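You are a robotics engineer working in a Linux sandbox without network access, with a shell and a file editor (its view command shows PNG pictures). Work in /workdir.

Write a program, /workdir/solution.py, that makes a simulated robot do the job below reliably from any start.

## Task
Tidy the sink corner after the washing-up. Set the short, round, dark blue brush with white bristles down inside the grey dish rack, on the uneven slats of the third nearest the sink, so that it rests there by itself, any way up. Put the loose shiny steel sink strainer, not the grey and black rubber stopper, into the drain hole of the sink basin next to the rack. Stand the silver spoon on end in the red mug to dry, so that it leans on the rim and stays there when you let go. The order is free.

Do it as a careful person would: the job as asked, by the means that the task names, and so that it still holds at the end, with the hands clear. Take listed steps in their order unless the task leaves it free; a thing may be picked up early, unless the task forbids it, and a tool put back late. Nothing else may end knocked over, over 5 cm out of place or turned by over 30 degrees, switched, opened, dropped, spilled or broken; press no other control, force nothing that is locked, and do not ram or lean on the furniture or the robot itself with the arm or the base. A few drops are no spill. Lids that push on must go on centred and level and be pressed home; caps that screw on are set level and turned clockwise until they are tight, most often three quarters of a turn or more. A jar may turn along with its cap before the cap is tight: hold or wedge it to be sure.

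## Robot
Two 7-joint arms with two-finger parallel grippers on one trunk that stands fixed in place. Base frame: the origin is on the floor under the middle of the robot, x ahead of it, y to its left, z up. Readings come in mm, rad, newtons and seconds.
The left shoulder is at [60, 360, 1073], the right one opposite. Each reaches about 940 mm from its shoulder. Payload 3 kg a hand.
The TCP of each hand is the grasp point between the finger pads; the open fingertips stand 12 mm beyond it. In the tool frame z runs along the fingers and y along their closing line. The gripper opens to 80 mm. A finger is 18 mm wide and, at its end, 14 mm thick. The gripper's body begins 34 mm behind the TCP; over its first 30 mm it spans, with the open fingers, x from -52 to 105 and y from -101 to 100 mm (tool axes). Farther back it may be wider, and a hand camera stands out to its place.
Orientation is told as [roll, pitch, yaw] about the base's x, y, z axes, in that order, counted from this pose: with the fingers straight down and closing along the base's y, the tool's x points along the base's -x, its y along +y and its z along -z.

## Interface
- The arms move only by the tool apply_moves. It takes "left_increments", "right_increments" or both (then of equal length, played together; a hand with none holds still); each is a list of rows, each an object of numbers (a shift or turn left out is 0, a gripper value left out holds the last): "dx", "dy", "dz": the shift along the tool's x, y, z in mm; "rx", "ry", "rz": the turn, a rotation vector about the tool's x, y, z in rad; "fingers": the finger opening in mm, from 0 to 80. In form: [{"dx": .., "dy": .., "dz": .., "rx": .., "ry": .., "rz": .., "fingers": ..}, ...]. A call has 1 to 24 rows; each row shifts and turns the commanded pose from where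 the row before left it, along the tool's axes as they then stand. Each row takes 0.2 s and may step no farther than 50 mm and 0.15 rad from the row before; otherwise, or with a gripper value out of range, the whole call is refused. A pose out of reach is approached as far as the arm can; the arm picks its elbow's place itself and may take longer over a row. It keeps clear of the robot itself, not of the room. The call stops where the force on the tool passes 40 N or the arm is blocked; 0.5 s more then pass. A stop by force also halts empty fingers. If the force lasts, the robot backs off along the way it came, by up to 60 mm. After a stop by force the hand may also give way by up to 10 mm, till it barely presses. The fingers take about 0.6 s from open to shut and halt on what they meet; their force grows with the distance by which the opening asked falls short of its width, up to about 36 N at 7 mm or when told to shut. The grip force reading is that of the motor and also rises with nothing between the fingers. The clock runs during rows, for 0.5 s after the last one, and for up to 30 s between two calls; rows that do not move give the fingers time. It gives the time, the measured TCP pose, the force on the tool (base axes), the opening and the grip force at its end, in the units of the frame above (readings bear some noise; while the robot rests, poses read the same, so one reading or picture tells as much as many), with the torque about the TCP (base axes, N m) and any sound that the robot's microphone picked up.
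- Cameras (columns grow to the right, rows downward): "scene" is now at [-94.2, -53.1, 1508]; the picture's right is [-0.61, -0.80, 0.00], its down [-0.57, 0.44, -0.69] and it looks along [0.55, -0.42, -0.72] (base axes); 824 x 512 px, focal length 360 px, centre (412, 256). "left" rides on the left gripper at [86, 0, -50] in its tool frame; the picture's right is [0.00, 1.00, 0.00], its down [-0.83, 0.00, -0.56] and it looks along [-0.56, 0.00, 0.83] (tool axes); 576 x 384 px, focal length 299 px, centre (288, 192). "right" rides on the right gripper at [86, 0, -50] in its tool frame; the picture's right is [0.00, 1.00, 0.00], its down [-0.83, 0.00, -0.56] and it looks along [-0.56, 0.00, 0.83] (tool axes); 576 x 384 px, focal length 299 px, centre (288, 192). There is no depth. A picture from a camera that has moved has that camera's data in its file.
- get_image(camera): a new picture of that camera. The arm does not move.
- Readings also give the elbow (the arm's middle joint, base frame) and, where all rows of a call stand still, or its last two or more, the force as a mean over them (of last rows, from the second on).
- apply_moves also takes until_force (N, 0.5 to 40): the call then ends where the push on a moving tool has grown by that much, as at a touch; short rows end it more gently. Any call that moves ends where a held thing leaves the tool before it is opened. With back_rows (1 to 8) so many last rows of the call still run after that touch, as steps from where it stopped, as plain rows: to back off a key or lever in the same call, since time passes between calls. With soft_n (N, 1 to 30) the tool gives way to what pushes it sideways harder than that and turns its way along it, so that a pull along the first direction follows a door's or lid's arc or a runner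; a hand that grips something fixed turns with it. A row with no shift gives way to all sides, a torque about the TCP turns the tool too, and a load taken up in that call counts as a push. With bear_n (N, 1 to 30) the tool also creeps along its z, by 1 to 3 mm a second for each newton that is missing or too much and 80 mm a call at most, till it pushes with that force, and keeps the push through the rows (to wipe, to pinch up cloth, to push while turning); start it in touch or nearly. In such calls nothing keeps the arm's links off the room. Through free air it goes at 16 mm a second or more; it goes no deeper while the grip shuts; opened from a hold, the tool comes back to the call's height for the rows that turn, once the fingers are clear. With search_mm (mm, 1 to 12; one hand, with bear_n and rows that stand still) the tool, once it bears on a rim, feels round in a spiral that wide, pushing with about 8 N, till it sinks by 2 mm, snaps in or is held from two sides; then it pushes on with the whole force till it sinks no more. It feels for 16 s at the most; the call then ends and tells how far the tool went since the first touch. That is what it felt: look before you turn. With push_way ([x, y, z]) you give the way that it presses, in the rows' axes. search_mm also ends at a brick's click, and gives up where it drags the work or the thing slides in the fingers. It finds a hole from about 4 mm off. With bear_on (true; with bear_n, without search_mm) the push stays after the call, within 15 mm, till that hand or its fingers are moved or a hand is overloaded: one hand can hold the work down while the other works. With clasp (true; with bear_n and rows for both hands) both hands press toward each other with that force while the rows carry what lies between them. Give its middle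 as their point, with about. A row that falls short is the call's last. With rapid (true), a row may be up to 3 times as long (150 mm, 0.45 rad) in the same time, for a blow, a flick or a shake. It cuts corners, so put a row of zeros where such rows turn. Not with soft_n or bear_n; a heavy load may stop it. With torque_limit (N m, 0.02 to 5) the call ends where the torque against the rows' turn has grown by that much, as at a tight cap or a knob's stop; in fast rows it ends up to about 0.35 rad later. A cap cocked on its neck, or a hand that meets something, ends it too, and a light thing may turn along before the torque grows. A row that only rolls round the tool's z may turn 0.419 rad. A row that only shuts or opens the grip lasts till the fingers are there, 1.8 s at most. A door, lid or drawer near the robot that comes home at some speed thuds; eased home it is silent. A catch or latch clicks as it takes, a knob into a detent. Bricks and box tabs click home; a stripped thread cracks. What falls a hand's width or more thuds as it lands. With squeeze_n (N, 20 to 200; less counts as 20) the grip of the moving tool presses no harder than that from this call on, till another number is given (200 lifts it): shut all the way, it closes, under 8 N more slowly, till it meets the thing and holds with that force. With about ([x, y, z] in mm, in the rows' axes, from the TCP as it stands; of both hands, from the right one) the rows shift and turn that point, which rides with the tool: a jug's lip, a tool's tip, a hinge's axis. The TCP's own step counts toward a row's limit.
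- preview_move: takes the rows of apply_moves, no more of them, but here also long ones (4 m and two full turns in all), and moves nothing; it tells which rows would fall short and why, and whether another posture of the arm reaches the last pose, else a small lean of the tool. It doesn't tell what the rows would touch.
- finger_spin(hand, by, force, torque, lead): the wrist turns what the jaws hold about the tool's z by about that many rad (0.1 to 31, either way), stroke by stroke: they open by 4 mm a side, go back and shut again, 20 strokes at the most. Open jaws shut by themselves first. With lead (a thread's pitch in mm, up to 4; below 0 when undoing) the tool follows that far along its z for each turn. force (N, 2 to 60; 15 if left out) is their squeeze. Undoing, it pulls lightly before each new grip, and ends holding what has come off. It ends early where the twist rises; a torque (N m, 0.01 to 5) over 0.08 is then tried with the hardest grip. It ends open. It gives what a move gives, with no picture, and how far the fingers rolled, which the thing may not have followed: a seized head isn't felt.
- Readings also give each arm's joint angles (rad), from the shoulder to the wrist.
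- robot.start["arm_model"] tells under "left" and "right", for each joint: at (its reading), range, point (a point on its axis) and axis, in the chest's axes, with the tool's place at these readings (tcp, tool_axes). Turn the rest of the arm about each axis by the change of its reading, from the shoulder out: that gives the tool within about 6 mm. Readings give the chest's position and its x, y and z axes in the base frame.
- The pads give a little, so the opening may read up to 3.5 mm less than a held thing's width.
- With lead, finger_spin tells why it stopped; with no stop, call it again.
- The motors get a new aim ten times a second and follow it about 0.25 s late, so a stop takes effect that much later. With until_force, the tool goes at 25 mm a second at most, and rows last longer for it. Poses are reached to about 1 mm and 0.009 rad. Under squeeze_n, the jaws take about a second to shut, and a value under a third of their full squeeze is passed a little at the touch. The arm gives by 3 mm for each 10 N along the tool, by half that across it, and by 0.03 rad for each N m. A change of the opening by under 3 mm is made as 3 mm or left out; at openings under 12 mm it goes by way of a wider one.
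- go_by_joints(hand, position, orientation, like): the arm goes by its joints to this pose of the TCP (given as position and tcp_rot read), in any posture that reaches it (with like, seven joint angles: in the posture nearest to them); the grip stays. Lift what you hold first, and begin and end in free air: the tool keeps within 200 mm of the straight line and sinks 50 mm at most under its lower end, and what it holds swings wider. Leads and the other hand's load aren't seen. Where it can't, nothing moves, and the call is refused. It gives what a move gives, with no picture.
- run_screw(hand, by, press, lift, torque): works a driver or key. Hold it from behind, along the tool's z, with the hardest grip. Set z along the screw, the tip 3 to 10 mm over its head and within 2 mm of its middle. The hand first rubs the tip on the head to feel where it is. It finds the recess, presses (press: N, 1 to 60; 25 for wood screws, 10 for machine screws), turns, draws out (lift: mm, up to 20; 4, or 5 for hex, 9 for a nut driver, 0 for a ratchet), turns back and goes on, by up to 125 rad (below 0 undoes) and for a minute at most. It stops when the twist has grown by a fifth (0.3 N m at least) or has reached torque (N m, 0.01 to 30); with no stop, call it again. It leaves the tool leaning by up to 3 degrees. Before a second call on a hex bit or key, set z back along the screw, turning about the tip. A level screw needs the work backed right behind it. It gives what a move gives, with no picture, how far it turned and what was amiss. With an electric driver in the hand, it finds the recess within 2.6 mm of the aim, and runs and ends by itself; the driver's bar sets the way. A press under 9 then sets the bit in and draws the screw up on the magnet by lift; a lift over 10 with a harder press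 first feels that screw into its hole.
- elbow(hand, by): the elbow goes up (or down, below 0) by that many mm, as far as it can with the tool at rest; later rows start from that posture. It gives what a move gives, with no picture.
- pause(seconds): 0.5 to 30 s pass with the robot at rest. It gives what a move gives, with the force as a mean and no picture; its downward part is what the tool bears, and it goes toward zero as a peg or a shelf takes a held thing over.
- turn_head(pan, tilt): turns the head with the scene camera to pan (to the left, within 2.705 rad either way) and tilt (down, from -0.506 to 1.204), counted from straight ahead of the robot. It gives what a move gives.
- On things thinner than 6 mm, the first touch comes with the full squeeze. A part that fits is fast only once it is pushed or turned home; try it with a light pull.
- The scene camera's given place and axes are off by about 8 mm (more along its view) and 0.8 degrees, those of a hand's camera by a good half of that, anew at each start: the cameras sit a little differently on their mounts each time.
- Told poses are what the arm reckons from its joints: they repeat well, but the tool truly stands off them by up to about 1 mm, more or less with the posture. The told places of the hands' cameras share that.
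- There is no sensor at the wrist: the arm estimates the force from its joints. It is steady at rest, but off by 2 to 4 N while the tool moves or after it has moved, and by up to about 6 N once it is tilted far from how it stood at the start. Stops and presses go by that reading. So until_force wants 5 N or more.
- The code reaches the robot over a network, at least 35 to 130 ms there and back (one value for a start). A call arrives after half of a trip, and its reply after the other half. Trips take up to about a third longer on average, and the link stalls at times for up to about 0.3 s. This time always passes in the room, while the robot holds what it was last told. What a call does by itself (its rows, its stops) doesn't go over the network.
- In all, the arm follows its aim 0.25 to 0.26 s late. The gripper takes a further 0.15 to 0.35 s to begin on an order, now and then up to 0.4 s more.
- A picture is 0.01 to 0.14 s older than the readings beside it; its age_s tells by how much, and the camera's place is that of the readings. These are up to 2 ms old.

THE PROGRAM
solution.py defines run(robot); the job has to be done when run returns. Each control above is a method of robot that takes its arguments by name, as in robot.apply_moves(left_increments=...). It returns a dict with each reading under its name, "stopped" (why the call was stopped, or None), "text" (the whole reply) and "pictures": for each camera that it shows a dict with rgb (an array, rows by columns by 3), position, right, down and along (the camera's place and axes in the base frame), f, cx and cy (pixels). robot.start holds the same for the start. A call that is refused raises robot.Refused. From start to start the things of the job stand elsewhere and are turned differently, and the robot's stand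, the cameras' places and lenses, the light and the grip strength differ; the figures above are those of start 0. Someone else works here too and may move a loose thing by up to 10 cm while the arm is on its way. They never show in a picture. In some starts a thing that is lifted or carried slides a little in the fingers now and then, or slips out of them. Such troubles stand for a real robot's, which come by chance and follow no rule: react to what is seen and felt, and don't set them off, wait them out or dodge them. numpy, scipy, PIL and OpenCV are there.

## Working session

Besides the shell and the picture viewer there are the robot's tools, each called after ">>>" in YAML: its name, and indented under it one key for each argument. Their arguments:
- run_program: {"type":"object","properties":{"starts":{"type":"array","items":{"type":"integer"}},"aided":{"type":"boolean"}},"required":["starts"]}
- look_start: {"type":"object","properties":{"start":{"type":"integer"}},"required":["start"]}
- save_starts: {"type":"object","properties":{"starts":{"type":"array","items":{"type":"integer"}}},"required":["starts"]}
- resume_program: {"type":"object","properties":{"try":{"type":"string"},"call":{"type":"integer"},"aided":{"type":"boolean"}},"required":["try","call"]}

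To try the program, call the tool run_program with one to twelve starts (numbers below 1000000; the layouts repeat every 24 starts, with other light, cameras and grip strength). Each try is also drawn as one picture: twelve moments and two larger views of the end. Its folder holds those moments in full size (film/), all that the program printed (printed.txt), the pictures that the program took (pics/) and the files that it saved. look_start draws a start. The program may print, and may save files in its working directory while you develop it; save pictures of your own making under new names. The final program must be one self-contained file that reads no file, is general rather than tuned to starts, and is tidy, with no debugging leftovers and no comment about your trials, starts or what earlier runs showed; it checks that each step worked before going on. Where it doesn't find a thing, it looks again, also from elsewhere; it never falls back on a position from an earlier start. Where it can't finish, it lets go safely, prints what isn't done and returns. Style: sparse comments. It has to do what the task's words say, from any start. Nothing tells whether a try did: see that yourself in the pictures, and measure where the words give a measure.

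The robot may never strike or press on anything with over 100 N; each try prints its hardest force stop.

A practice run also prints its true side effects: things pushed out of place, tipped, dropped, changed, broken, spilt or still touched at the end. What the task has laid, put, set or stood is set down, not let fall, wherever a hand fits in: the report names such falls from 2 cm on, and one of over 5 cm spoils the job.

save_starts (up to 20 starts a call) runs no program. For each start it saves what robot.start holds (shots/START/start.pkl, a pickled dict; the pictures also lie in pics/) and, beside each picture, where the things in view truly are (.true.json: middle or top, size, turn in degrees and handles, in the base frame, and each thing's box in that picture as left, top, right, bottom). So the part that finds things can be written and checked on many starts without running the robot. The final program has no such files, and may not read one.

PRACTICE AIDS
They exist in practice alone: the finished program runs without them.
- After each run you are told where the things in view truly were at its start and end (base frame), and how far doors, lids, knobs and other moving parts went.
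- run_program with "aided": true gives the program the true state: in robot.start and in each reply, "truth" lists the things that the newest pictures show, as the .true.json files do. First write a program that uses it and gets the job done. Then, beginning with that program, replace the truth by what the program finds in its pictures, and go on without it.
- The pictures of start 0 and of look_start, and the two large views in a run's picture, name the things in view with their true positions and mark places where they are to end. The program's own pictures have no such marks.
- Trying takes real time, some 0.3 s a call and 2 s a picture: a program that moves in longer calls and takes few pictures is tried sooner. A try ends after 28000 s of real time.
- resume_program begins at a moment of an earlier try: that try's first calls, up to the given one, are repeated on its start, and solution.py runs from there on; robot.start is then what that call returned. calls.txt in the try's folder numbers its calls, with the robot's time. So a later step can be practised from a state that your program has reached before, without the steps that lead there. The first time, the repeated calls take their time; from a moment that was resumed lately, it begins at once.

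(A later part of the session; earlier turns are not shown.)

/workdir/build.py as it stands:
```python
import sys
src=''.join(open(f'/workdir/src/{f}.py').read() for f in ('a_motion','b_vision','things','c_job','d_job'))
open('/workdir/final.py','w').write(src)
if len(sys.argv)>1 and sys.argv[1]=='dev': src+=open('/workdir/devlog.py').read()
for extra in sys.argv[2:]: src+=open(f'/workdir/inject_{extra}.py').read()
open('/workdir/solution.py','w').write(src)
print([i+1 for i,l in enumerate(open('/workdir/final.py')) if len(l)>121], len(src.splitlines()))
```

```bash
cd /workdir && sed -n 290,530p src/d_job.py; cat devlog.py inject_slip.py
```

```text
        fit = max((refine(thing.held_shape, pictures, guess, play, (1, 0.6, 0.4), pinch)
                   for guess in [known] + shortlist(thing.held_shape, pictures, *tried, 6, 0.8)),
                  key=lambda fit: fit.score - strayed(fit, thing.tip) / 1000 - strayed(fit, pinch) / 100)
        shifted = strayed(fit, thing.tip) > thing.slack
        if shifted:
            self.hold(self.load._replace(held=Pose(rot.T @ (fit.at - p), rot.T @ fit.rot)))
        return shifted

    @contextlib.contextmanager
    def approach(self, thing, plan, opening):
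        """Bring the fingers near the thing, seeing on the way that it is still there."""
        self.use(plan.arm)
        self.body.grip(plan.arm, opening)
        with self.body.close_in(plan, 3 if thing is SPOON else None):
            self.confirm(thing)
            self.body.move(plan.arm, plan.poses[3:1:-1], 15)
            self.confirm(thing)
            yield

    def pick(self, thing, grasp):
        if grasp is None:
            raise Trouble(f"no way to take hold of the {thing.name}")
        body, arm = self.body, grasp.arm
        with self.approach(thing, grasp, thing.opening):
            if np.linalg.norm(body.touch(grasp, -4 * UP * (thing is SPOON))) > 7:
                raise Trouble(f"the hand met something on its way to the {thing.name}")
            if thing is SPOON:
                body.lift(arm, 1)
            width = body.grip(arm, 0, squeeze_n=thing.squeeze)
            if body.state["stopped"] or not thing.widths[0] < width < thing.widths[1]:
                body.grip(arm, thing.opening)
                raise Trouble(f"the fingers missed the {thing.name}")
            (p, rot), pose = body.pose(arm), self.places[thing]
            closing = np.array([0, 1, 0]) * np.copysign(1, rot[:, 1] @ pose.rot[:, 1])
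            held = Pose((pose.at - p) @ rot * [1, 0, 1], square(rot.T @ pose.rot[:, 2], closing))
            self.hold(Load(thing, grasp, width, held))
            del self.room.things[thing]
            body.lift(arm, LIFT)
        self.check_load()

    def lower(self, plan, beyond=10):
        """Down a plan's chain till the load rests; gives how far short of the plan that was."""
        short = self.body.touch(plan, beyond * unit(plan.poses[0][0] - plan.poses[1][0]))[2]
        self.check_grip()
        return short

    def put(self, planner, settle, target_moved=lambda: False):
        """Carry the load to its place, planning anew while it or its target shifts."""
        thing = self.load.thing
        for replans in range(3, -1, -1):
            if self.body.width(self.arm) < 0.6 * self.load.width:
                self.set_aside(None)
                raise Trouble(f"the {thing.name} has twisted between the fingers")
            plan = planner(self.body, self.arm, self.load.held)
            if plan is None:
                self.set_aside(None)
                raise Trouble(f"no way to set the {thing.name} down")
            with self.body.close_in(plan):
                if any([self.check_load() and replans, target_moved()]):
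                    continue
                self.body.move(self.arm, plan.poses[3:1:-1], 15)
                if any([self.check_load() and replans, target_moved()]):
                    continue
                return settle(plan)
        raise Trouble(f"the place for the {thing.name} keeps shifting")

    def set_aside(self, plan, width=None):
        """Set the load down on the way, to be taken anew; if nowhere better, where it was picked up."""
        if self.load.thing is SPOON:
            plan = spoon_lay_down(self.body, self.arm, self.load.held)
        plan = plan or self.load.grasp
        with self.body.close_in(plan):
            self.check_grip()
            self.body.move(self.arm, plan.poses[3:1:-1], 15)
            self.lower(plan)
            self.let_go(width)

    # ------------------------------------------------------------ the three steps; each tells whether it is done

    def brush(self):
        if not self.load:
            pose = self.find(BRUSH)
            x, y, z = pose.at - self.room.rack
            if abs(x) < 128 and -168 < y < -35 and z < SLATS_Z + 60:
                return True
            self.pick(BRUSH, brush_grasp(self.body, self.arm, pose))

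        def settle(plan):
            if self.lower(plan) > 30:
                raise Trouble("the brush met something above the slats")
            self.let_go()

        self.put(brush_set_down, settle)
        return False

    def strainer(self):
        if not self.load:
            pose = self.find(STRAINER)
            if pose.at[2] < SEATED_Z + 6 and angle(pose.rot[:, 2], UP) < 9:
                return True
            self.pick(STRAINER, (strainer_grasp if pose.rot[2, 2] > -0.5 else pin_grasp)(self.body, self.arm, pose))
        slant = angle(self.load.held.rot[:, 2], -UP)
        if slant > 100:
            self.set_aside(strainer_tip_back(self.body, self.arm, self.load.held), 70)
            return False
        seat = slant < 25

        def settle(plan):
            short = self.lower(plan)
            if short > 35:
                raise Trouble("the strainer met something above the drain")
            if seat and short > 12:
                self.feel_for_hole(plan)
            self.let_go()

        self.put(functools.partial(strainer_set_down, seat=seat), settle)
        return False

    def feel_for_hole(self, plan):
        """Dab the strainer's pin round about till it sinks into the hole of the drain."""
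        body, arm = self.body, self.arm
        (p, rot), seat = body.pose(arm), plan.poses[0][0][2]
        for aside in np.vstack([3 * heading(np.arange(0, 360, 60)), 5.5 * heading(np.arange(15, 360, 30))]):
            body.move(arm, [(body.pose(arm)[0] + 6 * UP, rot), (p + aside + 5 * UP, rot)], 6)
            body.move(arm, [(flat(p + aside) + UP * (seat - 5), rot)], 2, until_force=5)
            if body.pose(arm)[0][2] < seat + 10:
                return

    def spoon(self):
        if not self.load:
            if self.spoon_tried and np.linalg.norm(flat(self.places[SPOON].at - self.places[MUG].at)) < 70:
                self.room.things[SPOON] = [(self.places[MUG].at + 80 * UP, UP, 95, 48)]
            spoon = self.find(SPOON)
            if self.spoon_tried and stands_in(spoon, self.places[MUG]):
                return True
            mug = self.find(MUG)
            if stands_in(spoon, mug):
                return True
            self.park()
            self.aim_head_at_mug()
            self.spoon_tried = True
            cost, grasp = self.best_spoon_grasp(spoon, mug)
            if cost > 15 + 10 * self.slides and self.slide(spoon, cost):
                return False
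            self.pick(SPOON, grasp)

        def settle(plan):
            if self.lower(plan, 3) > 20 or self.mug_moved(25):
                raise Trouble("the spoon has not reached the floor of the mug")
            self.let_go()
            p, rot = self.body.pose(self.arm)
            self.body.move(self.arm, [(point, rot) for point in off_the_handle(p, rot)], 15)

        self.put(lambda *known: spoon_set_down(*known, self.places[MUG]), settle, self.mug_moved)
        return False

    def best_spoon_grasp(self, spoon, mug):
        """The grasp of either hand that serves best at the mug too, with the cost of both."""
        options = [(np.inf, None)]
        for arm, flip in itertools.product(self.body.arms.values(), (1, -1)):
            grasp = spoon_grasp(self.body, arm, spoon, flip)
            if grasp:
                p, rot = grasp.poses[0]
                down = spoon_set_down(self.body, arm, Pose(rot.T @ (spoon.at - p), rot.T @ spoon.rot), mug)
                if down:
                    options.append((grasp.cost + down.cost, grasp))
        return min(options, key=lambda option: option[0])

    def slide(self, spoon, grasp_cost):
        """Slide the spoon to where there is more room, if that is worth it; tells whether it was."""
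        body, cramped = self.body, cramp(self.room, Pose(spoon.at[None], spoon.rot[None]))[0]
        slides = [spoon_slide(body, arm, spoon) for arm in body.arms.values()]
        plan, stroke = min(filter(None, slides), key=lambda slide: slide[0].cost, default=(None, None))
        if plan is None or plan.cost > min(cramped, grasp_cost - 5):
            return False
        self.slides += 1
        with self.approach(SPOON, plan, 0):
            offset = body.touch(plan, -9 * UP)
            if np.linalg.norm(offset) > 14 or offset[2] < -6:
                raise Trouble("the fingertips missed the bowl of the spoon")
            start, before = body.pose(plan.arm)
            body.move(plan.arm, [(point + offset, rot) for point, rot in stroke], 12, bear_n=6)
            end, after = body.pose(plan.arm)
            self.note(SPOON, Pose(end + after @ before.T @ (spoon.at - start), after @ before.T @ spoon.rot))
            body.lift(plan.arm, 100)
        return True

    def mug_seen_by_head(self, picture):
        places = spread_out(self.places[MUG].at - UP * MUG.rests[0][0], 132, 6)
        return search(MUG.shape, [picture], *MUG.resting(places), MUG.play, 5, 1.5, 3)[0]

    def aim_head_at_mug(self):
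        """Turn the head to the mug and line its camera up with the hand's measure."""
        mug = self.places[MUG]
        self.eyes.mounts.pop("scene", None)
        picture = self.eyes.glance(mug.at)
        error = mug.at - self.mug_seen_by_head(picture).at
        if np.linalg.norm(error) > 40:
            raise Trouble("the mug is not where it was")
        self.eyes.mounts["scene"] = np.r_[error @ picture.told, 0, 0, 0]

    def mug_moved(self, by=8):
        mug, fit = self.places[MUG], self.mug_seen_by_head(self.eyes.picture("scene"))
        moved = fit.score > 1.3 * MUG.sure and np.linalg.norm(flat(fit.at - mug.at)) > by
        if moved:
            self.note(MUG, Pose(flat(fit.at) + UP * mug.at[2], mug.rot))
        return moved

    def attempt(self, step):
        """Repeat a step till it is seen to be done."""
        patience = 18
        while patience > 0:
            try:
                self.check_grip()
                if step():
                    return True
                patience -= 1
            except MISHAPS as trouble:
                print(f"{step.__name__}: {trouble}")
                patience -= 9 if isinstance(trouble, NotFound) else 1
        if self.load:
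            with contextlib.suppress(Trouble):
                self.set_aside(None)
        return False


def run(robot):
    job = Job(robot)
    left = {job.brush: "the brush is not in the rack", job.strainer: "the strainer is not in the drain",
            job.spoon: "the spoon is not in the mug"}
    try:
        job.survey()
        for step in list(left):
            if not job.load and job.attempt(step):
                del left[step]
        job.park()
    except MISHAPS as trouble:
        print(trouble)
    print("Not done: " + "; ".join(left.values()) + "." if left else "Done.")

# ---- development logging
import pickle,time,traceback
np.set_printoptions(suppress=True,precision=1,linewidth=170)
LOG=[]; HOPS=[]; TR={}; J=[]; OUT=open('dev.txt','w')
def say(*a): print(f"{J[0].body.state['t']:.0f}" if J else '',*a,file=OUT,flush=True)
NAMES={'brush':'palm brush','strainer':'basket strainer','spoon':'spoon','mug':'mug','stopper':'disposer stopper'}
def true(th):
    name=NAMES[th.name]
    if name not in TR: return None
    t=TR[name]; C=np.array(t['centre'])
    if name=='palm brush':
        a=heading(t['yaw']-90) if 60<t['tilt']<120 else UP*(-1 if t['tilt']<60 else 1)
        bt=TR.get('brush soap button')
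        if bt and 40<np.linalg.norm(C-bt['centre'])<55: a=unit(C-bt['centre'])
        return Pose(C,aim(UP,a))
    if name=='basket strainer': return Pose(C,aim(UP,unit(np.array(t['handles'][0])-C)))
    if name=='mug': return Pose(C-18.5*heading(t['yaw']),turn(UP,t['yaw']))
    if name=='spoon':
        x=unit(C-t['handles'][0]); return Pose(C,aim(np.array([1.,0,0]),x))
    return Pose(C,np.eye(3))
def err(th,p):
    T=true(th)
    if T is None: return ''
    k=0 if th in (SPOON,MUG) else 2
    return f"err {p.at-T.at} {angle(p.rot[:,k],T.rot[:,k]):.0f}d"
def wrap(owner,name,after):
    f=getattr(owner,name) if not isinstance(owner,dict) else owner[name]
    def g(*a,**k):
        t=time.process_time()
        try: r=f(*a,**k)
        except Trouble as e:
            if name in('call','confirm','check_grip','route','move'): say('TROUBLE',name,str(e)[:160],'w',J[0].arm and J[0].body.width(J[0].arm))
            raise
        after(r,time.process_time()-t,*a,**k); return r
    g.__name__=name
    if isinstance(owner,dict): owner[name]=g
    else: setattr(owner,name,g)
def truth(r):
    if 'truth' in r: TR.update({t['name']+('' if 'centre' in t else '_top'):t for t in r['truth']})
def a_call(r,t,s,control,**k):
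    truth(r)
    if control=='go_by_joints':
        q=np.array(r[k['hand']+'_joint angles']); HOPS.append((s.state['t'],k['like'],q))
        if np.abs(q-k['like']).max()>0.15 and abs(q[1])>.2 or np.abs(q-k['like'])[[1,3,4,5,6]].max()>.14: say('DEVIATES',np.round(k['like'],2).tolist(),np.round(q-k['like'],2).tolist())
    if 'leant' in r.get('text',''): say('LEANT',[l for l in r['text'].splitlines() if 'leant' in l])
    if r.get('stopped') and ('until_force' not in k or 'limit' in r['stopped']): say('stopped',control,r['stopped'][:150])
wrap(Body,'call',a_call)
def a_pic(r,t,s,cam):
    st=[f.name for f in traceback.extract_stack() if f.name not in('g','picture','view','views','run','attempt','<module>','_run')][-4:]
    r.index=len(LOG)
    LOG.append(dict(tag=' '.join(st[:-1]),cam=cam,pic=r.data,mount=s.mounts.get(cam,np.zeros(6)),known=dict(TR),state={k:v for k,v in s.body.state.items() if k.startswith(('left_','right_','t')) and k not in('truth','text')},load=J[0].load and (J[0].load.thing.name,tuple(J[0].load.held)),places={t.name:tuple(p[:2]) for t,p in J[0].places.items()},drain=J[0].room and J[0].room.drain))
wrap(Eyes,'picture',a_pic)
wrap(Eyes,'calibrate',lambda r,t,s,arm:say('mount',arm.side,len(r),s.mounts[arm.side]))
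wrap(Job,'find_kitchen',lambda r,t,s:say('kitchen',s.room.drain))
def a_search(r,t,shape,P,*a,**k):
    for n in ('KITCHEN','DRAIN','RACK'):
        if shape is globals()[n+'_SHAPE']: say(n,[p.index for p in P],r[0].at,round(r[0].score,2),[round(float(f.score),2) for f in r if np.linalg.norm(f.at-r[0].at)>(40 if n[0]=='K' else 8)][:1],f'{t:.1f}s')
wrap(globals(),'search',a_search)
wrap(Job,'seek',lambda r,t,s,th,P,m,h:say('seek',th.name,[p.index for p in P],(r.at-s.room.drain).round(),'tilt',angle(r.rot[:,2],UP).round(),round(r.score,2),err(th,r),f'{t:.1f}s'))
def a_refine(r,t,shape,P,pose,spread,reaches,*a):
    if tuple(reaches)==(1.5,.8): say('  confirm',P[0].index,round(r.score,2),np.linalg.norm(r.at-pose.at).round(1))
wrap(globals(),'refine',a_refine)
for n in ('confirm','check_grip'): wrap(Job,n,lambda *a,**k:0)
def a_move(r,t,s,arm,poses,step,**k):
    r=bool(s.state['stopped'])
    if 'bear_n' in k or 'until_force' in k and s.state['stopped']: say('  move',k,s.pose(arm)[0]-poses[-1][0],s.state[arm.side+'_wrist_force'],s.state['stopped'] and s.state['stopped'][:30])
    if not len(poses): return
    p,R=s.pose(arm); a=np.degrees(Rotation.from_matrix(R.T@poses[-1][1]).magnitude()); d=p-poses[-1][0]
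    if (not r and (np.linalg.norm(d)>3 or a>2)) or (r and (np.linalg.norm(d[:2])>6 or a>3)): say('  STRAYS',r,d,round(a,1),np.round(s.joints(arm),2).tolist())
wrap(Body,'move',a_move)
ROUTES=[]
def a_route(r,t,s,arm,goal):
    ROUTES.append((s.state['t'],arm.side,tuple(r),s.width(arm),arm.load.copy()))
    if r[1].min()<17 or t>3: say('  ROUTE',r[1][[0,-1]],r[1].min().round(),f'{t:.1f}s')
wrap(Body,'route',a_route)
for n in ('brush_grasp','brush_set_down','strainer_grasp','strainer_set_down','spoon_grasp','spoon_set_down','pin_grasp','spoon_lay_down','strainer_tip_back'):
    wrap(globals(),n,lambda r,t,b,arm,*a,n=n,**k:say(' ',n,arm.side[0],*((r.x[:4],'gap',round(r.gap,1),'cost',round(r.cost,1)) if r else ['NONE']),k or ''))
wrap(globals(),'spoon_slide',lambda r,t,b,arm,*a:say('  spoon_slide',arm.side[0],*((r[0].x,'gap',round(r[0].gap,1),'cost',round(r[0].cost,1)) if r else ['NONE'])))
wrap(Job,'slide',lambda r,t,s,spoon,c:say('  SLID' if r else '  no slide',np.round(c),s.places[SPOON].at-s.room.drain,err(SPOON,s.places[SPOON])))
def a_load(r,t,s):
    th,h=s.load.thing,s.load.held; p,R=s.body.pose(s.arm); say('  load',len(LOG)-1,'CHANGED' if r else '',h.at,'w',s.body.width(s.arm),err(th,Pose(p+R@h.at,R@h.rot)) if th.loose else '')
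wrap(Job,'check_load',a_load)
wrap(Job,'lower',lambda r,t,s,*a:say('  lowered',round(r,1),'w',s.body.width(s.arm)))
wrap(Job,'feel_for_hole',lambda r,t,s,plan:say('  FELT',s.body.pose(s.arm)[0]-plan.poses[0][0]))
wrap(Job,'mug_seen_by_head',lambda r,t,s,P:say('  head',P.index,r.at-s.places[MUG].at,round(r.score,2)))
_init=Job.__init__
def init(s,robot):
    if 'scene' not in robot.start.get('pictures',{}): robot.start['pictures']=robot.get_image(camera='scene')['pictures']
    _init(s,robot); J[:]=[s]; truth(robot.start)
Job.__init__=init
_run=run
def run(robot):
    try: _run(robot)
    finally:
        say('end'); pickle.dump(dict(log=LOG,hops=HOPS,routes=ROUTES,D=J[0].room and J[0].room.drain),open('log.pkl','wb'))

Job.brush=lambda s:True; Job.strainer=lambda s:True
DROPS=[4]; R2=np.random.default_rng(int(time.time()*1000)%2**31)
_travel=Body.travel
def travel(b,arm,goal):
    s=J[0]
    if s.load and s.load.thing is SPOON and DROPS[0]>0 and any(f.name=='put' for f in traceback.extract_stack()) and not any(f.name=='set_aside' for f in traceback.extract_stack()):
        DROPS[0]-=1; path=b.route(arm,goal).path; u=R2.uniform(.2,1)
        _travel(b,arm,path[int(u*(len(path)-1))]); s.check_grip(); p,rot=b.pose(arm); h=s.load.held
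        D=s.room.drain; at=p+rot@h.at
        b.grip(arm,R2.uniform(14,20)); b.call('pause',seconds=2); b.grip(arm,0)
        print('DROP',round(u,2),(at-D).round(),'pitch',round(90-angle(rot@h.rot[:,0],UP)),'mug',(s.places[MUG].at-D)[:2].round(),'w',b.width(arm))
        say('DROP')
        raise Trouble('dropped')
    _travel(b,arm,goal)
Body.travel=travel
_find=Job.find
def find(s,th):
    r=_find(s,th)
    if th is SPOON: print('  found',(r.at-s.room.drain).round(),'pitch',round(90-angle(r.rot[:,0],UP)),round(float(r.score),2),err(th,r))
    return r
Job.find=find
```

```bash
cd /workdir && python build.py && cp -r src src_062 && ls runs | tail -20 && cat runs/062_start1062/printed.txt | tail -40; tail -90 runs/062_start1062/dev.txt
```

```text
[] 1807
060_start1057
060_start1058
060_start1059
060_start1060
060_start1061
060_start1062
060_start1063
060_start1064
060_start1065
060_start1066
060_start1067
061_start1057
061_start1061
061_start1067
062_start1056
062_start1057
062_start1059
062_start1061
062_start1062
062_start1064
  found [-236.  550.  919.] pitch 0 0.72 err [-0.5 -0.6 -0.5] 2d
DROP 0.56 [-176.  499. 1017.] pitch -42 mug [-187.  383.] w 0.0
spoon: dropped
spoon: the spoon has slipped out of the fingers
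  found [-147.  505.  918.] pitch 0 0.67 err [-0.5  0.7 -1.1] 1d
  found [-215.  567.  918.] pitch 0 0.63 err [ 0.5  0.2 -0.8] 2d
spoon: the spoon has slipped out of the fingers
  found [-215.  570.  917.] pitch 0 0.67 err [-0.3 -1.3 -1.9] 2d
spoon: stopped in row 2 (right hand): the held thing left the tool; the commanded pose is now the measured one
spoon: the spoon has slipped out of the fingers
  found [-215.  571.  917.] pitch 0 0.7 err [-0.2 -0.9 -2.1] 2d
DROP 0.87 [-157.  440. 1102.] pitch -59 mug [-186.  383.] w 0.0
spoon: dropped
spoon: the spoon has slipped out of the fingers
  found [-268.  456.  917.] pitch 1 0.53 err [ 0.  -0.4  3. ] 3d
spoon: the fingers missed the spoon
  found [-270.  459.  917.] pitch 1 0.61 err [0.  0.1 3. ] 5d
spoon: the fingers missed the spoon
  found [-271.  461.  917.] pitch 2 0.61 err [0.5 0.3 3.6] 3d
spoon: the fingers missed the spoon
  found [-273.  462.  918.] pitch 3 0.53 err [-0.5 -0.6  4.7] 4d
spoon: the fingers missed the spoon
  found [-271.  463.  918.] pitch 1 0.54 err [1.1 0.7 5.1] 5d
spoon: the fingers missed the spoon
  found [-276.  467.  918.] pitch 1 0.54 err [-0.6  0.4  5.6] 5d
spoon: the fingers missed the spoon
  found [-276.  466.  917.] pitch 5 0.55 err [-0.9 -0.7  5.3] 2d
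spoon: the fingers missed the spoon
  found [-275.  471.  917.] pitch 4 0.54 err [1.2 1.8 5. ] 2d
spoon: the fingers missed the spoon
  found [-278.  475.  918.] pitch 2 0.46 err [-0.5  2.9  5.5] 7d
spoon: the fingers missed the spoon
  found [-280.  477.  918.] pitch 1 0.48 err [-1.5  2.8  7.2] 6d
spoon: the fingers missed the spoon
Not done: the spoon is not in the mug.
608   move {'until_force': 6} [0.6 0.4 2.7] [-0.4, 4.0, 1.5] stopped in row 19 (left hand):
620 seek mug [82, 83] [-185.  382.  956.] tilt 0.0 0.65 err [ 1.4 -1.7 -1.3] 101d 0.4s
620 seek spoon [82, 83] [-271.  463.  918.] tilt 12.0 0.54 err [1.1 0.7 5.1] 5d 2.6s
629 seek mug [84, 85] [-189.  383.  961.] tilt 0.0 0.43 err [-2.2 -0.7  3.8] 1d 0.7s
640   head 86 [ 2.6 10.6  0.2] 0.84
640   spoon_grasp r [-25.6   9.4  -2. ] gap 11.9 cost 18.4 
640   spoon_set_down r [ 125.2 -169.5   19.7] gap 11.6 cost 3.3 
640   spoon_grasp r [-25.4   9.8  -2.1] gap 11.9 cost 10.4 
640   spoon_set_down r [121.8   8.8  20.7] gap 11.7 cost 1.2 
640   spoon_grasp l [-28.3  12.8  -0. ] gap 12.0 cost 14.8 
640   spoon_set_down l [  85.8 -168.7   21.7] gap 11.9 cost 3.4 
640   spoon_grasp l [-28.9  35.   -0. ] gap 12.4 cost 2.4 
640   spoon_set_down l [-104.2   -0.    22. ] gap 17.7 cost 1.0 
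661   confirm 87 0.59 2.1
662   confirm 88 0.6 2.5
667   move {'until_force': 6} [ 0.1 -0.8  0.9] [-1.5, 2.6, 1.8] stopped in row 19 (left hand):
680 seek mug [89, 90] [-186.  383.  956.] tilt 0.0 0.5 err [ 0.7 -1.  -0.7] 155d 0.4s
680 seek spoon [89, 90] [-276.  467.  918.] tilt 8.0 0.54 err [-0.6  0.4  5.6] 5d 2.8s
689 seek mug [91, 92] [-188.  384.  961.] tilt 0.0 0.44 err [-1.2 -0.5  3.8] 1d 0.6s
700   head 93 [ 1.6 10.4  0.2] 0.84
700   spoon_grasp r [-25.1  12.   -1.9] gap 12.0 cost 17.6 
700   spoon_set_down r [ 125.2 -173.9   19.7] gap 11.2 cost 3.4 
700   spoon_grasp r [-25.4  11.7  -1.8] gap 12.0 cost 9.5 
700   spoon_set_down r [124.6   4.9  21.3] gap 11.7 cost 1.0 
700   spoon_grasp l [-27.3  14.2   0. ] gap 12.0 cost 14.6 
700   spoon_set_down l [ 93.8 176.6  20.6] gap 11.6 cost 3.5 
700   spoon_grasp l [-28.3  35.8   0. ] gap 12.4 cost 2.9 
700   spoon_set_down l [-109.1   -0.4   22. ] gap 18.0 cost 1.0 
720   confirm 94 0.61 1.0
722   confirm 95 0.55 1.3
740 seek mug [96, 97] [-187.  383.  959.] tilt 0.0 0.43 err [-0.3 -0.8  2. ] 167d 0.4s
740 seek spoon [96, 97] [-276.  466.  917.] tilt 14.0 0.55 err [-0.9 -0.7  5.3] 2d 2.4s
747 seek mug [98, 99] [-188.  385.  959.] tilt 0.0 0.53 err [-1.7  0.5  2. ] 1d 0.6s
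759   head 100 [2.6 9.3 0.6] 0.85
759   spoon_grasp r [-20.2   8.9  -0.4] gap 12.0 cost 23.8 
759   spoon_set_down r [ 118.3 -165.5   18.5] gap 8.5 cost 5.3 
759   spoon_grasp r [-20.2   6.7  -0.2] gap 11.9 cost 15.5 
759   spoon_set_down r [125.7  12.8  18. ] gap 10.6 cost 2.1 
759   spoon_grasp l [-21.1  11.4  -0. ] gap 12.1 cost 20.3 
759   spoon_set_down l [  84.6 -167.1   17.3] gap 10.4 cost 4.6 
759   spoon_grasp l [-20.   23.1   0. ] gap 12.4 cost 8.2 
759   spoon_set_down l [-134.1   10.1   20.9] gap 11.5 cost 1.2 
778   confirm 101 0.56 1.6
779   confirm 102 0.6 1.6
784   move {'until_force': 6} [-0.2  0.1  2.4] [-1.5, 1.7, 2.1] stopped in row 19 (left hand):
799 seek mug [103, 104] [-187.  385.  959.] tilt 0.0 0.76 err [-0.6  0.8  2.5] 155d 0.3s
799 seek spoon [103, 104] [-275.  471.  917.] tilt 8.0 0.54 err [1.2 1.8 5. ] 2d 2.0s
808 seek mug [105, 106] [-188.  384.  960.] tilt 0.0 0.47 err [-1.4  0.1  2.9] 1d 0.6s
815   head 107 [2.1 9.7 0.2] 0.85
815   spoon_grasp r [-20.1  10.1  -0.1] gap 12.0 cost 21.8 
815   spoon_set_down r [ 123.2 -173.6   17.8] gap 8.2 cost 5.7 
815   spoon_grasp r [-19.8  10.7  -0.3] gap 12.0 cost 13.7 
815   spoon_set_down r [117.3   6.1  18. ] gap 10.0 cost 2.3 
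815   spoon_grasp l [-19.8  13.   -0. ] gap 12.1 cost 19.1 
815   spoon_set_down l [ 88.5 180.   15.4] gap 9.0 cost 6.6 
815   spoon_grasp l [-19.9  24.9   0. ] gap 12.4 cost 7.2 
815   spoon_set_down l [-137.7    6.3   20.8] gap 11.4 cost 1.4 
832   confirm 108 0.56 2.1
834   confirm 109 0.59 2.5
838   move {'until_force': 6} [-0.4 -0.4  2.1] [-0.4, 1.6, 0.7] stopped in row 19 (left hand):
852 seek mug [110, 111] [-186.  385.  959.] tilt 0.0 0.75 err [-0.   0.8  1.7] 149d 0.2s
852 seek spoon [110, 111] [-278.  475.  918.] tilt 17.0 0.46 err [-0.5  2.9  5.5] 7d 1.7s
860 seek mug [112, 113] [-187.  385.  960.] tilt 0.0 0.39 err [-0.9  0.5  2.8] 1d 0.5s
866 seek mug [112, 113, 114, 115] [-186.  385.  960.] tilt 0.0 0.37 err [0.  0.7 2.9] 1d 0.7s
873   head 116 [1.1 9.  0.3] 0.86
873   spoon_grasp r [-24.2  18.4  -1.3] gap 12.3 cost 15.2 
873   spoon_set_down r [-51.5   5.6  21.5] gap 11.8 cost 0.8 
873   spoon_grasp r [-24.1  18.1  -1.2] gap 12.3 cost 7.1 
873   spoon_set_down r [140.2   6.7  21.4] gap 11.8 cost 1.0 
873   spoon_grasp l [-25.7  16.2  -0. ] gap 12.2 cost 14.0 
873   spoon_set_down l [18.9 10.5 22. ] gap 10.6 cost 1.4 
873   spoon_grasp l [-25.8  26.3  -0. ] gap 12.4 cost 3.2 
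873   spoon_set_down l [-114.8    1.    22. ] gap 13.6 cost 1.3 
888   confirm 117 0.5 1.5
891   confirm 118 0.45 2.6
909 seek mug [119, 120] [-187.  385.  960.] tilt 0.0 0.66 err [-0.4  1.   2.7] 149d 0.2s
909 seek spoon [119, 120] [-280.  477.  918.] tilt 12.0 0.48 err [-1.5  2.8  7.2] 6d 1.8s
917 seek mug [121, 122] [-188.  384.  960.] tilt 0.0 0.48 err [-1.3 -0.5  2.6] 1d 0.5s
922   head 123 [ 2.5 10.1  0.4] 0.84
922   spoon_grasp r [-27.3  24.8  -1.8] gap 12.5 cost 12.1 
922   spoon_set_down r [-86.   -0.4  22. ] gap 14.9 cost 0.7 
922   spoon_grasp r [-27.4  24.3  -1.9] gap 12.5 cost 3.8 
922   spoon_set_down r [116.2  -0.   22. ] gap 15.0 cost 0.9 
922   spoon_grasp l [-29.   17.8  -0.1] gap 12.2 cost 12.1 
922   spoon_set_down l [ 4.9 -1.1 22. ] gap 15.1 cost 1.1 
922   spoon_grasp l [-29.3  27.5  -0.1] gap 12.4 cost 1.7 
922   spoon_set_down l [-18.1  -0.4  21.8] gap 17.4 cost 1.1 
938   confirm 124 0.54 1.0
941   confirm 125 0.5 1.3
958 end
```

```bash
cd /workdir && cat runs/062_start1059/printed.txt | tail -40; tail -120 runs/062_start1059/dev.txt; cat rp.py
```

```text
  found [-171.  571.  918.] pitch 0 0.64 err [ 0.5 -1.  -0.9] 2d
spoon: the spoon is not where it was
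  found [-184.  506.  919.] pitch 0 0.58 err [ 0.4 -0.4 -0.2] 3d
DROP 0.82 [-175.  355. 1092.] pitch -63 mug [-263.  337.] w 0.0
spoon: dropped
spoon: the spoon has slipped out of the fingers
  found [-148.  273.  919.] pitch -1 0.43 err [-0.3  0.5 -0.1] 2d
spoon: the fingers missed the spoon
  found [-146.  273.  918.] pitch 0 0.47 err [-1.  -1.4 -1. ] 1d
  found [-192.  268.  919.] pitch -1 0.5 err [-0.2 -0.3 -0.2] 1d
spoon: go_by_joints was refused: it found no way there; nothing moved
  found [-192.  267.  919.] pitch 0 0.46 err [ 0.2 -1.8 -0.3] 0d
spoon: go_by_joints was refused: it found no way there; nothing moved
  found [-192.  268.  920.] pitch -1 0.44 err [ 0.5 -1.2  0.7] 1d
spoon: go_by_joints was refused: it found no way there; nothing moved
  found [-192.  267.  919.] pitch -2 0.42 err [-0.2 -1.7  0.2] 2d
spoon: go_by_joints was refused: it found no way there; nothing moved
  found [-192.  268.  918.] pitch -1 0.43 err [ 0.1 -1.1 -0.6] 1d
spoon: go_by_joints was refused: it found no way there; nothing moved
  found [-192.  267.  919.] pitch -1 0.46 err [ 0.  -1.5  0.3] 1d
spoon: go_by_joints was refused: it found no way there; nothing moved
  found [-191.  268.  918.] pitch -1 0.5 err [ 0.9 -0.9 -0.5] 1d
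spoon: go_by_joints was refused: it found no way there; nothing moved
  found [-192.  267.  919.] pitch -1 0.5 err [ 0.2 -1.3  0.1] 1d
spoon: the spoon has twisted between the fingers
  found [-174.  260.  919.] pitch -1 0.54 err [-0.9 -0.2  0.1] 1d
DROP 0.35 [-168.  193.  961.] pitch 10 mug [-262.  337.] w 0.0
spoon: dropped
spoon: the spoon has slipped out of the fingers
  found [ 54. 439. 950.] pitch 0 0.38 err [ 92.9 399.7 188.6] 60d
spoon: the spoon is not where it was
spoon: the spoon was not found
Not done: the spoon is not in the mug.
628 seek mug [86, 87] [-262.  336.  956.] tilt 0.0 0.65 err [-0.8 -1.  -1.3] 162d 0.3s
628 seek spoon [86, 87] [-192.  267.  919.] tilt 15.0 0.5 err [ 0.2 -1.3  0.1] 1d 2.7s
638 seek mug [88, 89] [-262.  337.  956.] tilt 0.0 0.41 err [-0.6 -0.5 -1.1] 0d 0.5s
643   head 90 [10.4  8.9  0.3] 0.8
643   spoon_grasp r [-31.3  31.    8.2] gap 7.7 cost 21.4 
643   spoon_set_down r [-45.2 -10.8  22. ] gap 21.8 cost 0.9 
643   spoon_grasp r [-30.6  42.   10.1] gap 8.7 cost 22.5 
643   spoon_set_down r [-24.6 166.4  22. ] gap 22.3 cost 2.6 
643   spoon_grasp l [-29.    1.6  -0.8] gap 7.1 cost 22.3 
643   spoon_set_down l [  76.2 -111.2   22. ] gap 9.2 cost 6.8 
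643   spoon_grasp l [-28.4   1.6  -0.2] gap 7.0 cost 14.2 
643   spoon_set_down l [-94.8 -18.9  12.8] gap 8.3 cost 9.2 
661   confirm 91 0.43 0.8
662   confirm 92 0.45 2.0
667   move {'until_force': 6} [-0.3  0.4  4.6] [0.0, -1.4, 2.4] stopped in row 19 (right hand)
673   load 93 CHANGED [-18.7  -3.8  36. ] w 1.7 err [-2.5 -2.6 -8.2] 24d
673   spoon_lay_down r NONE 
673   ROUTE [-0.2 30.1] -0.0 1.7s
684   move {'until_force': 6} [ 0.4  0.4 19.7] [1.1, -0.3, -0.3] stopped in row 14 (right hand)
684   lowered 9.7 w 1.7
697 seek mug [94, 95] [-262.  337.  956.] tilt 0.0 0.63 err [-0.7 -0.5 -1.2] 162d 0.3s
697 seek spoon [94, 95] [-174.  260.  919.] tilt 15.0 0.54 err [-0.9 -0.2  0.1] 1d 3.1s
711 seek mug [96, 97] [-262.  337.  956.] tilt 0.0 0.43 err [-0.5 -0.7 -0.6] 0d 0.5s
718   head 98 [10.   9.1  0.2] 0.81
718   spoon_grasp r [-25.3  10.9  10.6] gap 7.6 cost 37.4 
718   spoon_set_down r [-42.4 165.1  22. ] gap 12.3 cost 2.9 
718   spoon_grasp r [-25.1  11.1  10.8] gap 7.6 cost 29.7 
718   spoon_set_down r [85.6 30.9 21.5] gap 11.8 cost 2.9 
718   spoon_grasp l [-41.    1.   -5.1] gap 4.9 cost 51.5 
718   spoon_set_down l [-92.8 -24.5  22. ] gap 6.6 cost 8.5 
718   spoon_grasp l [-41.1   0.1  -0.1] gap 6.3 cost 20.6 
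718   spoon_set_down l [-137.2   -5.4   10. ] gap 6.4 cost 14.3 
718   spoon_slide r [ -2.7  49.4  24.6   1.  -23.3  18.7] gap 3.9 cost 18.9
718   spoon_slide l [ 0.7 -2.1  0.1  0.1 23.2 -0. ] gap 10.7 cost 10.6
718   no slide 33.0 [-174.1  259.6  919.1] err [-0.9 -0.2  0.1] 1d
739   confirm 99 0.6 1.3
741   confirm 100 0.57 1.0
745   move {'until_force': 6} [ 0.6 -0.3  4.3] [0.8, -0.6, 2.4] stopped in row 19 (right hand)
750   load 101  [24.3 -0.  15.5] w 8.6 err [-0.4 -0.   0.9] 1d
750   spoon_set_down r [86.8 34.6 22. ] gap 12.0 cost 3.5 
766 DROP
767 TROUBLE check_grip the spoon has slipped out of the fingers w 24.1
774 seek mug [102, 103] [-261.  335.  956.] tilt 0.0 0.25 err [ 0.2 -1.9 -1.1] 162d 0.3s
774 seek spoon [102, 103] [-126.  118.  802.] tilt 158.0 0.33 err [-86.5  78.4  40.9] 157d 3.9s
786 seek mug [102, 103, 104, 105] [-261.  335.  957.] tilt 0.0 0.36 err [ 0.6 -2.3 -0.3] 162d 0.4s
786 seek spoon [102, 103, 104, 105] [-67.  33. 766.] tilt 5.0 0.34 err [-27.9  -6.5   5.3] 26d 4.8s
804 seek mug [104, 105, 106, 107] [-257.  330.  958.] tilt 0.0 0.12 err [ 4.1 -7.7  1.1] 162d 0.1s
804 seek spoon [104, 105, 106, 107] [-63.  40. 765.] tilt 25.0 0.32 err [-23.9   0.6   3.6] 24d 4.1s
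813 seek mug [108, 109] [-262.  335.  958.] tilt 0.0 0.46 err [-1.2 -2.7  1.5] 180d 0.3s
813 seek spoon [108, 109] [-118.  125.  799.] tilt 29.0 0.44 err [-79.   84.9  37.6] 162d 5.0s
825 seek mug [110, 111] [-291.  226.  958.] tilt 0.0 0.06 err [ -29.5 -111.4    0.8] 84d 0.1s
825 seek spoon [110, 111] [-59.  32. 766.] tilt 176.0 0.35 err [-19.8  -7.9   4.9] 23d 2.6s
839 seek mug [110, 111, 112, 113] [-291.  226.  958.] tilt 0.0 0.06 err [ -29.7 -111.3    0.8] 84d 0.1s
839 seek spoon [110, 111, 112, 113] [-106.  135.  813.] tilt 148.0 0.3 err [-66.9  95.6  51.6] 167d 4.5s
849 seek mug [114, 115] [-261.  336.  956.] tilt 0.0 0.5 err [ 0.2 -0.9 -1.2] 0d 0.2s
849 seek spoon [114, 115] [ -58.  480. 1004.] tilt 142.0 0.29 err [-19.2 440.  243.4] 118d 5.9s
866 seek mug [116, 117] [-262.  337.  956.] tilt 0.0 0 err [-0.5 -0.7 -0.6] 84d 0.0s
866 seek spoon [116, 117] [-119.  131.  804.] tilt 150.0 0.31 err [-79.7  90.8  42.6] 162d 6.0s
881 seek mug [118, 119] [-266.  341.  955.] tilt 0.0 0.26 err [-5.1  3.7 -1.9] 126d 0.1s
881 seek spoon [118, 119] [-61.  33. 767.] tilt 13.0 0.34 err [-21.7  -7.1   6.3] 22d 2.9s
894 seek mug [118, 119, 120, 121] [-266.  341.  955.] tilt 0.0 0.26 err [-5.   3.5 -1.9] 126d 0.1s
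894 seek spoon [118, 119, 120, 121] [-103.  132.  816.] tilt 148.0 0.31 err [-63.9  91.8  55.1] 163d 4.7s
904 seek mug [122, 123] [-257.  336.  957.] tilt 0.0 0.17 err [ 4.5 -1.3 -0.3] 54d 0.2s
904 seek spoon [122, 123] [ 49. 399. 947.] tilt 20.0 0.36 err [ 88.5 358.9 186.2] 48d 5.8s
914 seek mug [124, 125] [-258.  336.  957.] tilt 0.0 0.07 err [ 3.4 -1.2  0.3] 78d 0.2s
914 seek spoon [124, 125] [143. 314. 949.] tilt 32.0 0.39 err [181.8 273.8 187.5] 117d 3.1s
926 seek mug [124, 125, 126, 127] [-257.  337.  958.] tilt 0.0 0.07 err [ 3.7 -0.9  0.5] 78d 0.2s
926 seek spoon [124, 125, 126, 127] [ 34. 415. 949.] tilt 26.0 0.38 err [ 72.9 374.7 188.2] 55d 5.1s
934 seek mug [126, 127, 128, 129] [-257.  338.  957.] tilt 0.0 0.11 err [3.8 0.4 0.5] 72d 0.3s
934 seek spoon [126, 127, 128, 129] [ 54. 439. 950.] tilt 33.0 0.38 err [ 92.9 399.7 188.6] 60d 4.4s
944 seek mug [130, 131] [-263.  337.  956.] tilt 0.0 0.51 err [-2.2 -0.2 -0.5] 0d 0.4s
947   head 132 [11.6  8.9 -0. ] 0.81
947   spoon_grasp r NONE 
947   spoon_grasp r NONE 
947   spoon_grasp l NONE 
947   spoon_grasp l NONE 
947   spoon_slide r [ 61.8  -7.5 -15.7   1.8  -7.6   6.6] gap 8.3 cost 28.4
947   spoon_slide l [ 61.7  -6.5 -15.9  -0.2  -0.7   6.6] gap 8.3 cost 27.1
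975 mount left 3 [-3.   2.8 -2.8  7.6 10.   0.8]
984   confirm 136 0.27 3.6
984 TROUBLE confirm the spoon is not where it was w 0.0
990 seek mug [137, 138] [-145.  453.  957.] tilt 0.0 0.02 err [116.7 115.5   0.2] 96d 0.1s
990 seek spoon [137, 138] [181. 335. 950.] tilt 172.0 0.44 err [220.1 295.7 188.8] 139d 1.5s
998 seek mug [137, 138, 139, 140] [-144.  453.  957.] tilt 0.0 0.02 err [116.8 115.5   0.4] 96d 0.1s
998 seek spoon [137, 138, 139, 140] [ 40. 370. 949.] tilt 21.0 0.32 err [ 79.5 329.9 187.7] 47d 4.4s
1005 seek mug [141, 142] [-262.  339.  957.] tilt 0.0 0.32 err [-0.5  1.4 -0.2] 30d 0.2s
1005 seek spoon [141, 142] [ 18. 593. 949.] tilt 166.0 0.31 err [ 57.7 552.8 188.1] 43d 6.7s
1017 seek mug [143, 144] [-187.  454.  958.] tilt 0.0 0.0 err [ 73.8 116.6   0.6] 6d 0.1s
1017 seek spoon [143, 144] [ 27. 475. 949.] tilt 157.0 0.31 err [ 66.6 435.5 187.6] 136d 2.0s
1028 seek mug [143, 144, 145, 146] [-193.  452.  957.] tilt 0.0 0.01 err [ 68.3 114.4   0.4] 0d 0.2s
1028 seek spoon [143, 144, 145, 146] [-40. 517. 950.] tilt 44.0 0.26 err [ -0.8 477.6 189.1] 46d 3.2s
1043 seek mug [147, 148] [-262.  338.  957.] tilt 0.0 0.55 err [-0.6  0.3 -0.5] 0d 0.2s
1043 seek spoon [147, 148] [-106.  267.  961.] tilt 38.0 0.3 err [-66.4 226.7 199.7] 100d 6.3s
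1052 seek mug [149, 150] [-260.  342.  959.] tilt 0.0 0.39 err [1.4 4.6 1.6] 0d 0.3s
1052 seek spoon [149, 150] [-199.  776.  919.] tilt 8.0 0.28 err [-160.   735.7  158.2] 37d 6.6s
1064 seek mug [151, 152] [-156.  447.  957.] tilt 0.0 0.0 err [105.7 110.    0.5] 84d 0.1s
1064 seek spoon [151, 152] [ -4. 596. 951.] tilt 3.0 0.38 err [ 34.9 556.3 189.5] 47d 4.8s
1074 seek mug [153, 154] [-199.  372.  958.] tilt 0.0 0.01 err [61.9 34.7  0.6] 84d 0.1s
1074 seek spoon [153, 154] [-60. 480. 991.] tilt 107.0 0.25 err [-21.2 440.6 229.9] 89d 2.2s
1080 seek mug [153, 154, 155, 156] [-191.  458.  957.] tilt 0.0 0.03 err [ 70.7 121.1   0.1] 12d 0.3s
1080 seek spoon [153, 154, 155, 156] [ 34. 508. 949.] tilt 11.0 0.24 err [ 73.5 468.  187.6] 120d 3.8s
1089 seek mug [157, 158] [-263.  337.  955.] tilt 0.0 0.88 err [-1.6 -0.  -2.5] 168d 0.2s
1089 seek spoon [157, 158] [-125.  116.  804.] tilt 29.0 0.38 err [-85.9  76.4  42.6] 154d 4.8s
1105 seek mug [159, 160] [-176.  238.  961.] tilt 0.0 0.04 err [ 85.5 -98.9   4.4] 84d 0.1s
1105 seek spoon [159, 160] [-130.  220.  923.] tilt 163.0 0.43 err [-90.4 180.  162.2] 43d 3.0s
1116 seek mug [159, 160, 161, 162] [-261.  335.  957.] tilt 0.0 0.57 err [ 0.5 -2.2  0.3] 102d 0.3s
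1116 seek spoon [159, 160, 161, 162] [-113.  140.  766.] tilt 13.0 0.25 err [-74.2 100.5   4.6] 169d 5.8s
1130 seek mug [163, 164] [-263.  337.  956.] tilt 0.0 0 err [-2.2 -0.2 -0.5] 84d 0.0s
1130 seek spoon [163, 164] [-109.  151.  765.] tilt 21.0 0.38 err [-69.3 110.9   4.4] 168d 7.0s
1148 seek mug [165, 166] [-263.  337.  956.] tilt 0.0 0 err [-2.2 -0.2 -0.5] 84d 0.0s
1148 seek spoon [165, 166] [-51.  31. 766.] tilt 4.0 0.4 err [-11.9  -8.7   5.1] 17d 2.9s
1157 seek mug [165, 166, 167, 168] [-263.  337.  956.] tilt 0.0 0 err [-2.2 -0.2 -0.5] 84d 0.0s
1157 seek spoon [165, 166, 167, 168] [-66.  38. 766.] tilt 9.0 0.28 err [-27.   -1.5   5.3] 26d 4.8s
1174 seek mug [169, 170] [-263.  337.  956.] tilt 0.0 0 err [-2.2 -0.2 -0.5] 84d 0.0s
1174 seek spoon [169, 170] [125.  59. 854.] tilt 107.0 0.36 err [163.8  19.   93. ] 86d 4.9s
1185 seek mug [171, 172] [-263.  337.  956.] tilt 0.0 0 err [-2.2 -0.2 -0.5] 84d 0.0s
1185 seek spoon [171, 172] [211. -15. 939.] tilt 6.0 0.28 err [250.5 -55.  177.8] 107d 2.7s
1196 seek mug [171, 172, 173, 174] [-263.  337.  956.] tilt 0.0 0 err [-2.2 -0.2 -0.5] 84d 0.0s
1196 seek spoon [171, 172, 173, 174] [224. 118. 938.] tilt 175.0 0.24 err [263.5  78.3 176.6] 12d 4.9s
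1207 end
import json,sys,time,pickle,glob
exec(''.join(open(f'/workdir/src/{n}.py').read() for n in ('a_motion','b_vision','things','c_job','d_job')))
np.set_printoptions(suppress=True,precision=1,linewidth=170)
def data(run,name):
    d=json.load(open(f'/workdir/runs/{run}/pics/{name}.json'))
    d['rgb']=cv2.imread(f'/workdir/runs/{run}/pics/{name}.png')[:,:,::-1]
    return d
def load(run,name,mount=np.zeros(6),width=80):
    d=data(run,name); d['position']=np.array(d['position'])
    pic=Picture(d,mount)
    rot=pic.told@np.array([[0,1,0],[-.83,0,-.56],[-.56,0,.83]]); rot=Rotation.from_matrix(rot).as_matrix()
    pic.fingers=finger_corners(d['position']-rot@CAMERA_AT,rot,width)
    return pic
def draw(pic,pts,col=(0,255,0),im=None,s=2):
    if im is None: im=cv2.resize(np.ascontiguousarray(pic.data['rgb'][:,:,::-1]),None,fx=s,fy=s,interpolation=cv2.INTER_CUBIC)
    for u,v in pic.project(np.asarray(pts,float))*s:
        if abs(u)<5000 and abs(v)<5000: cv2.circle(im,(int(u),int(v)),1,col,-1)
    return im
```

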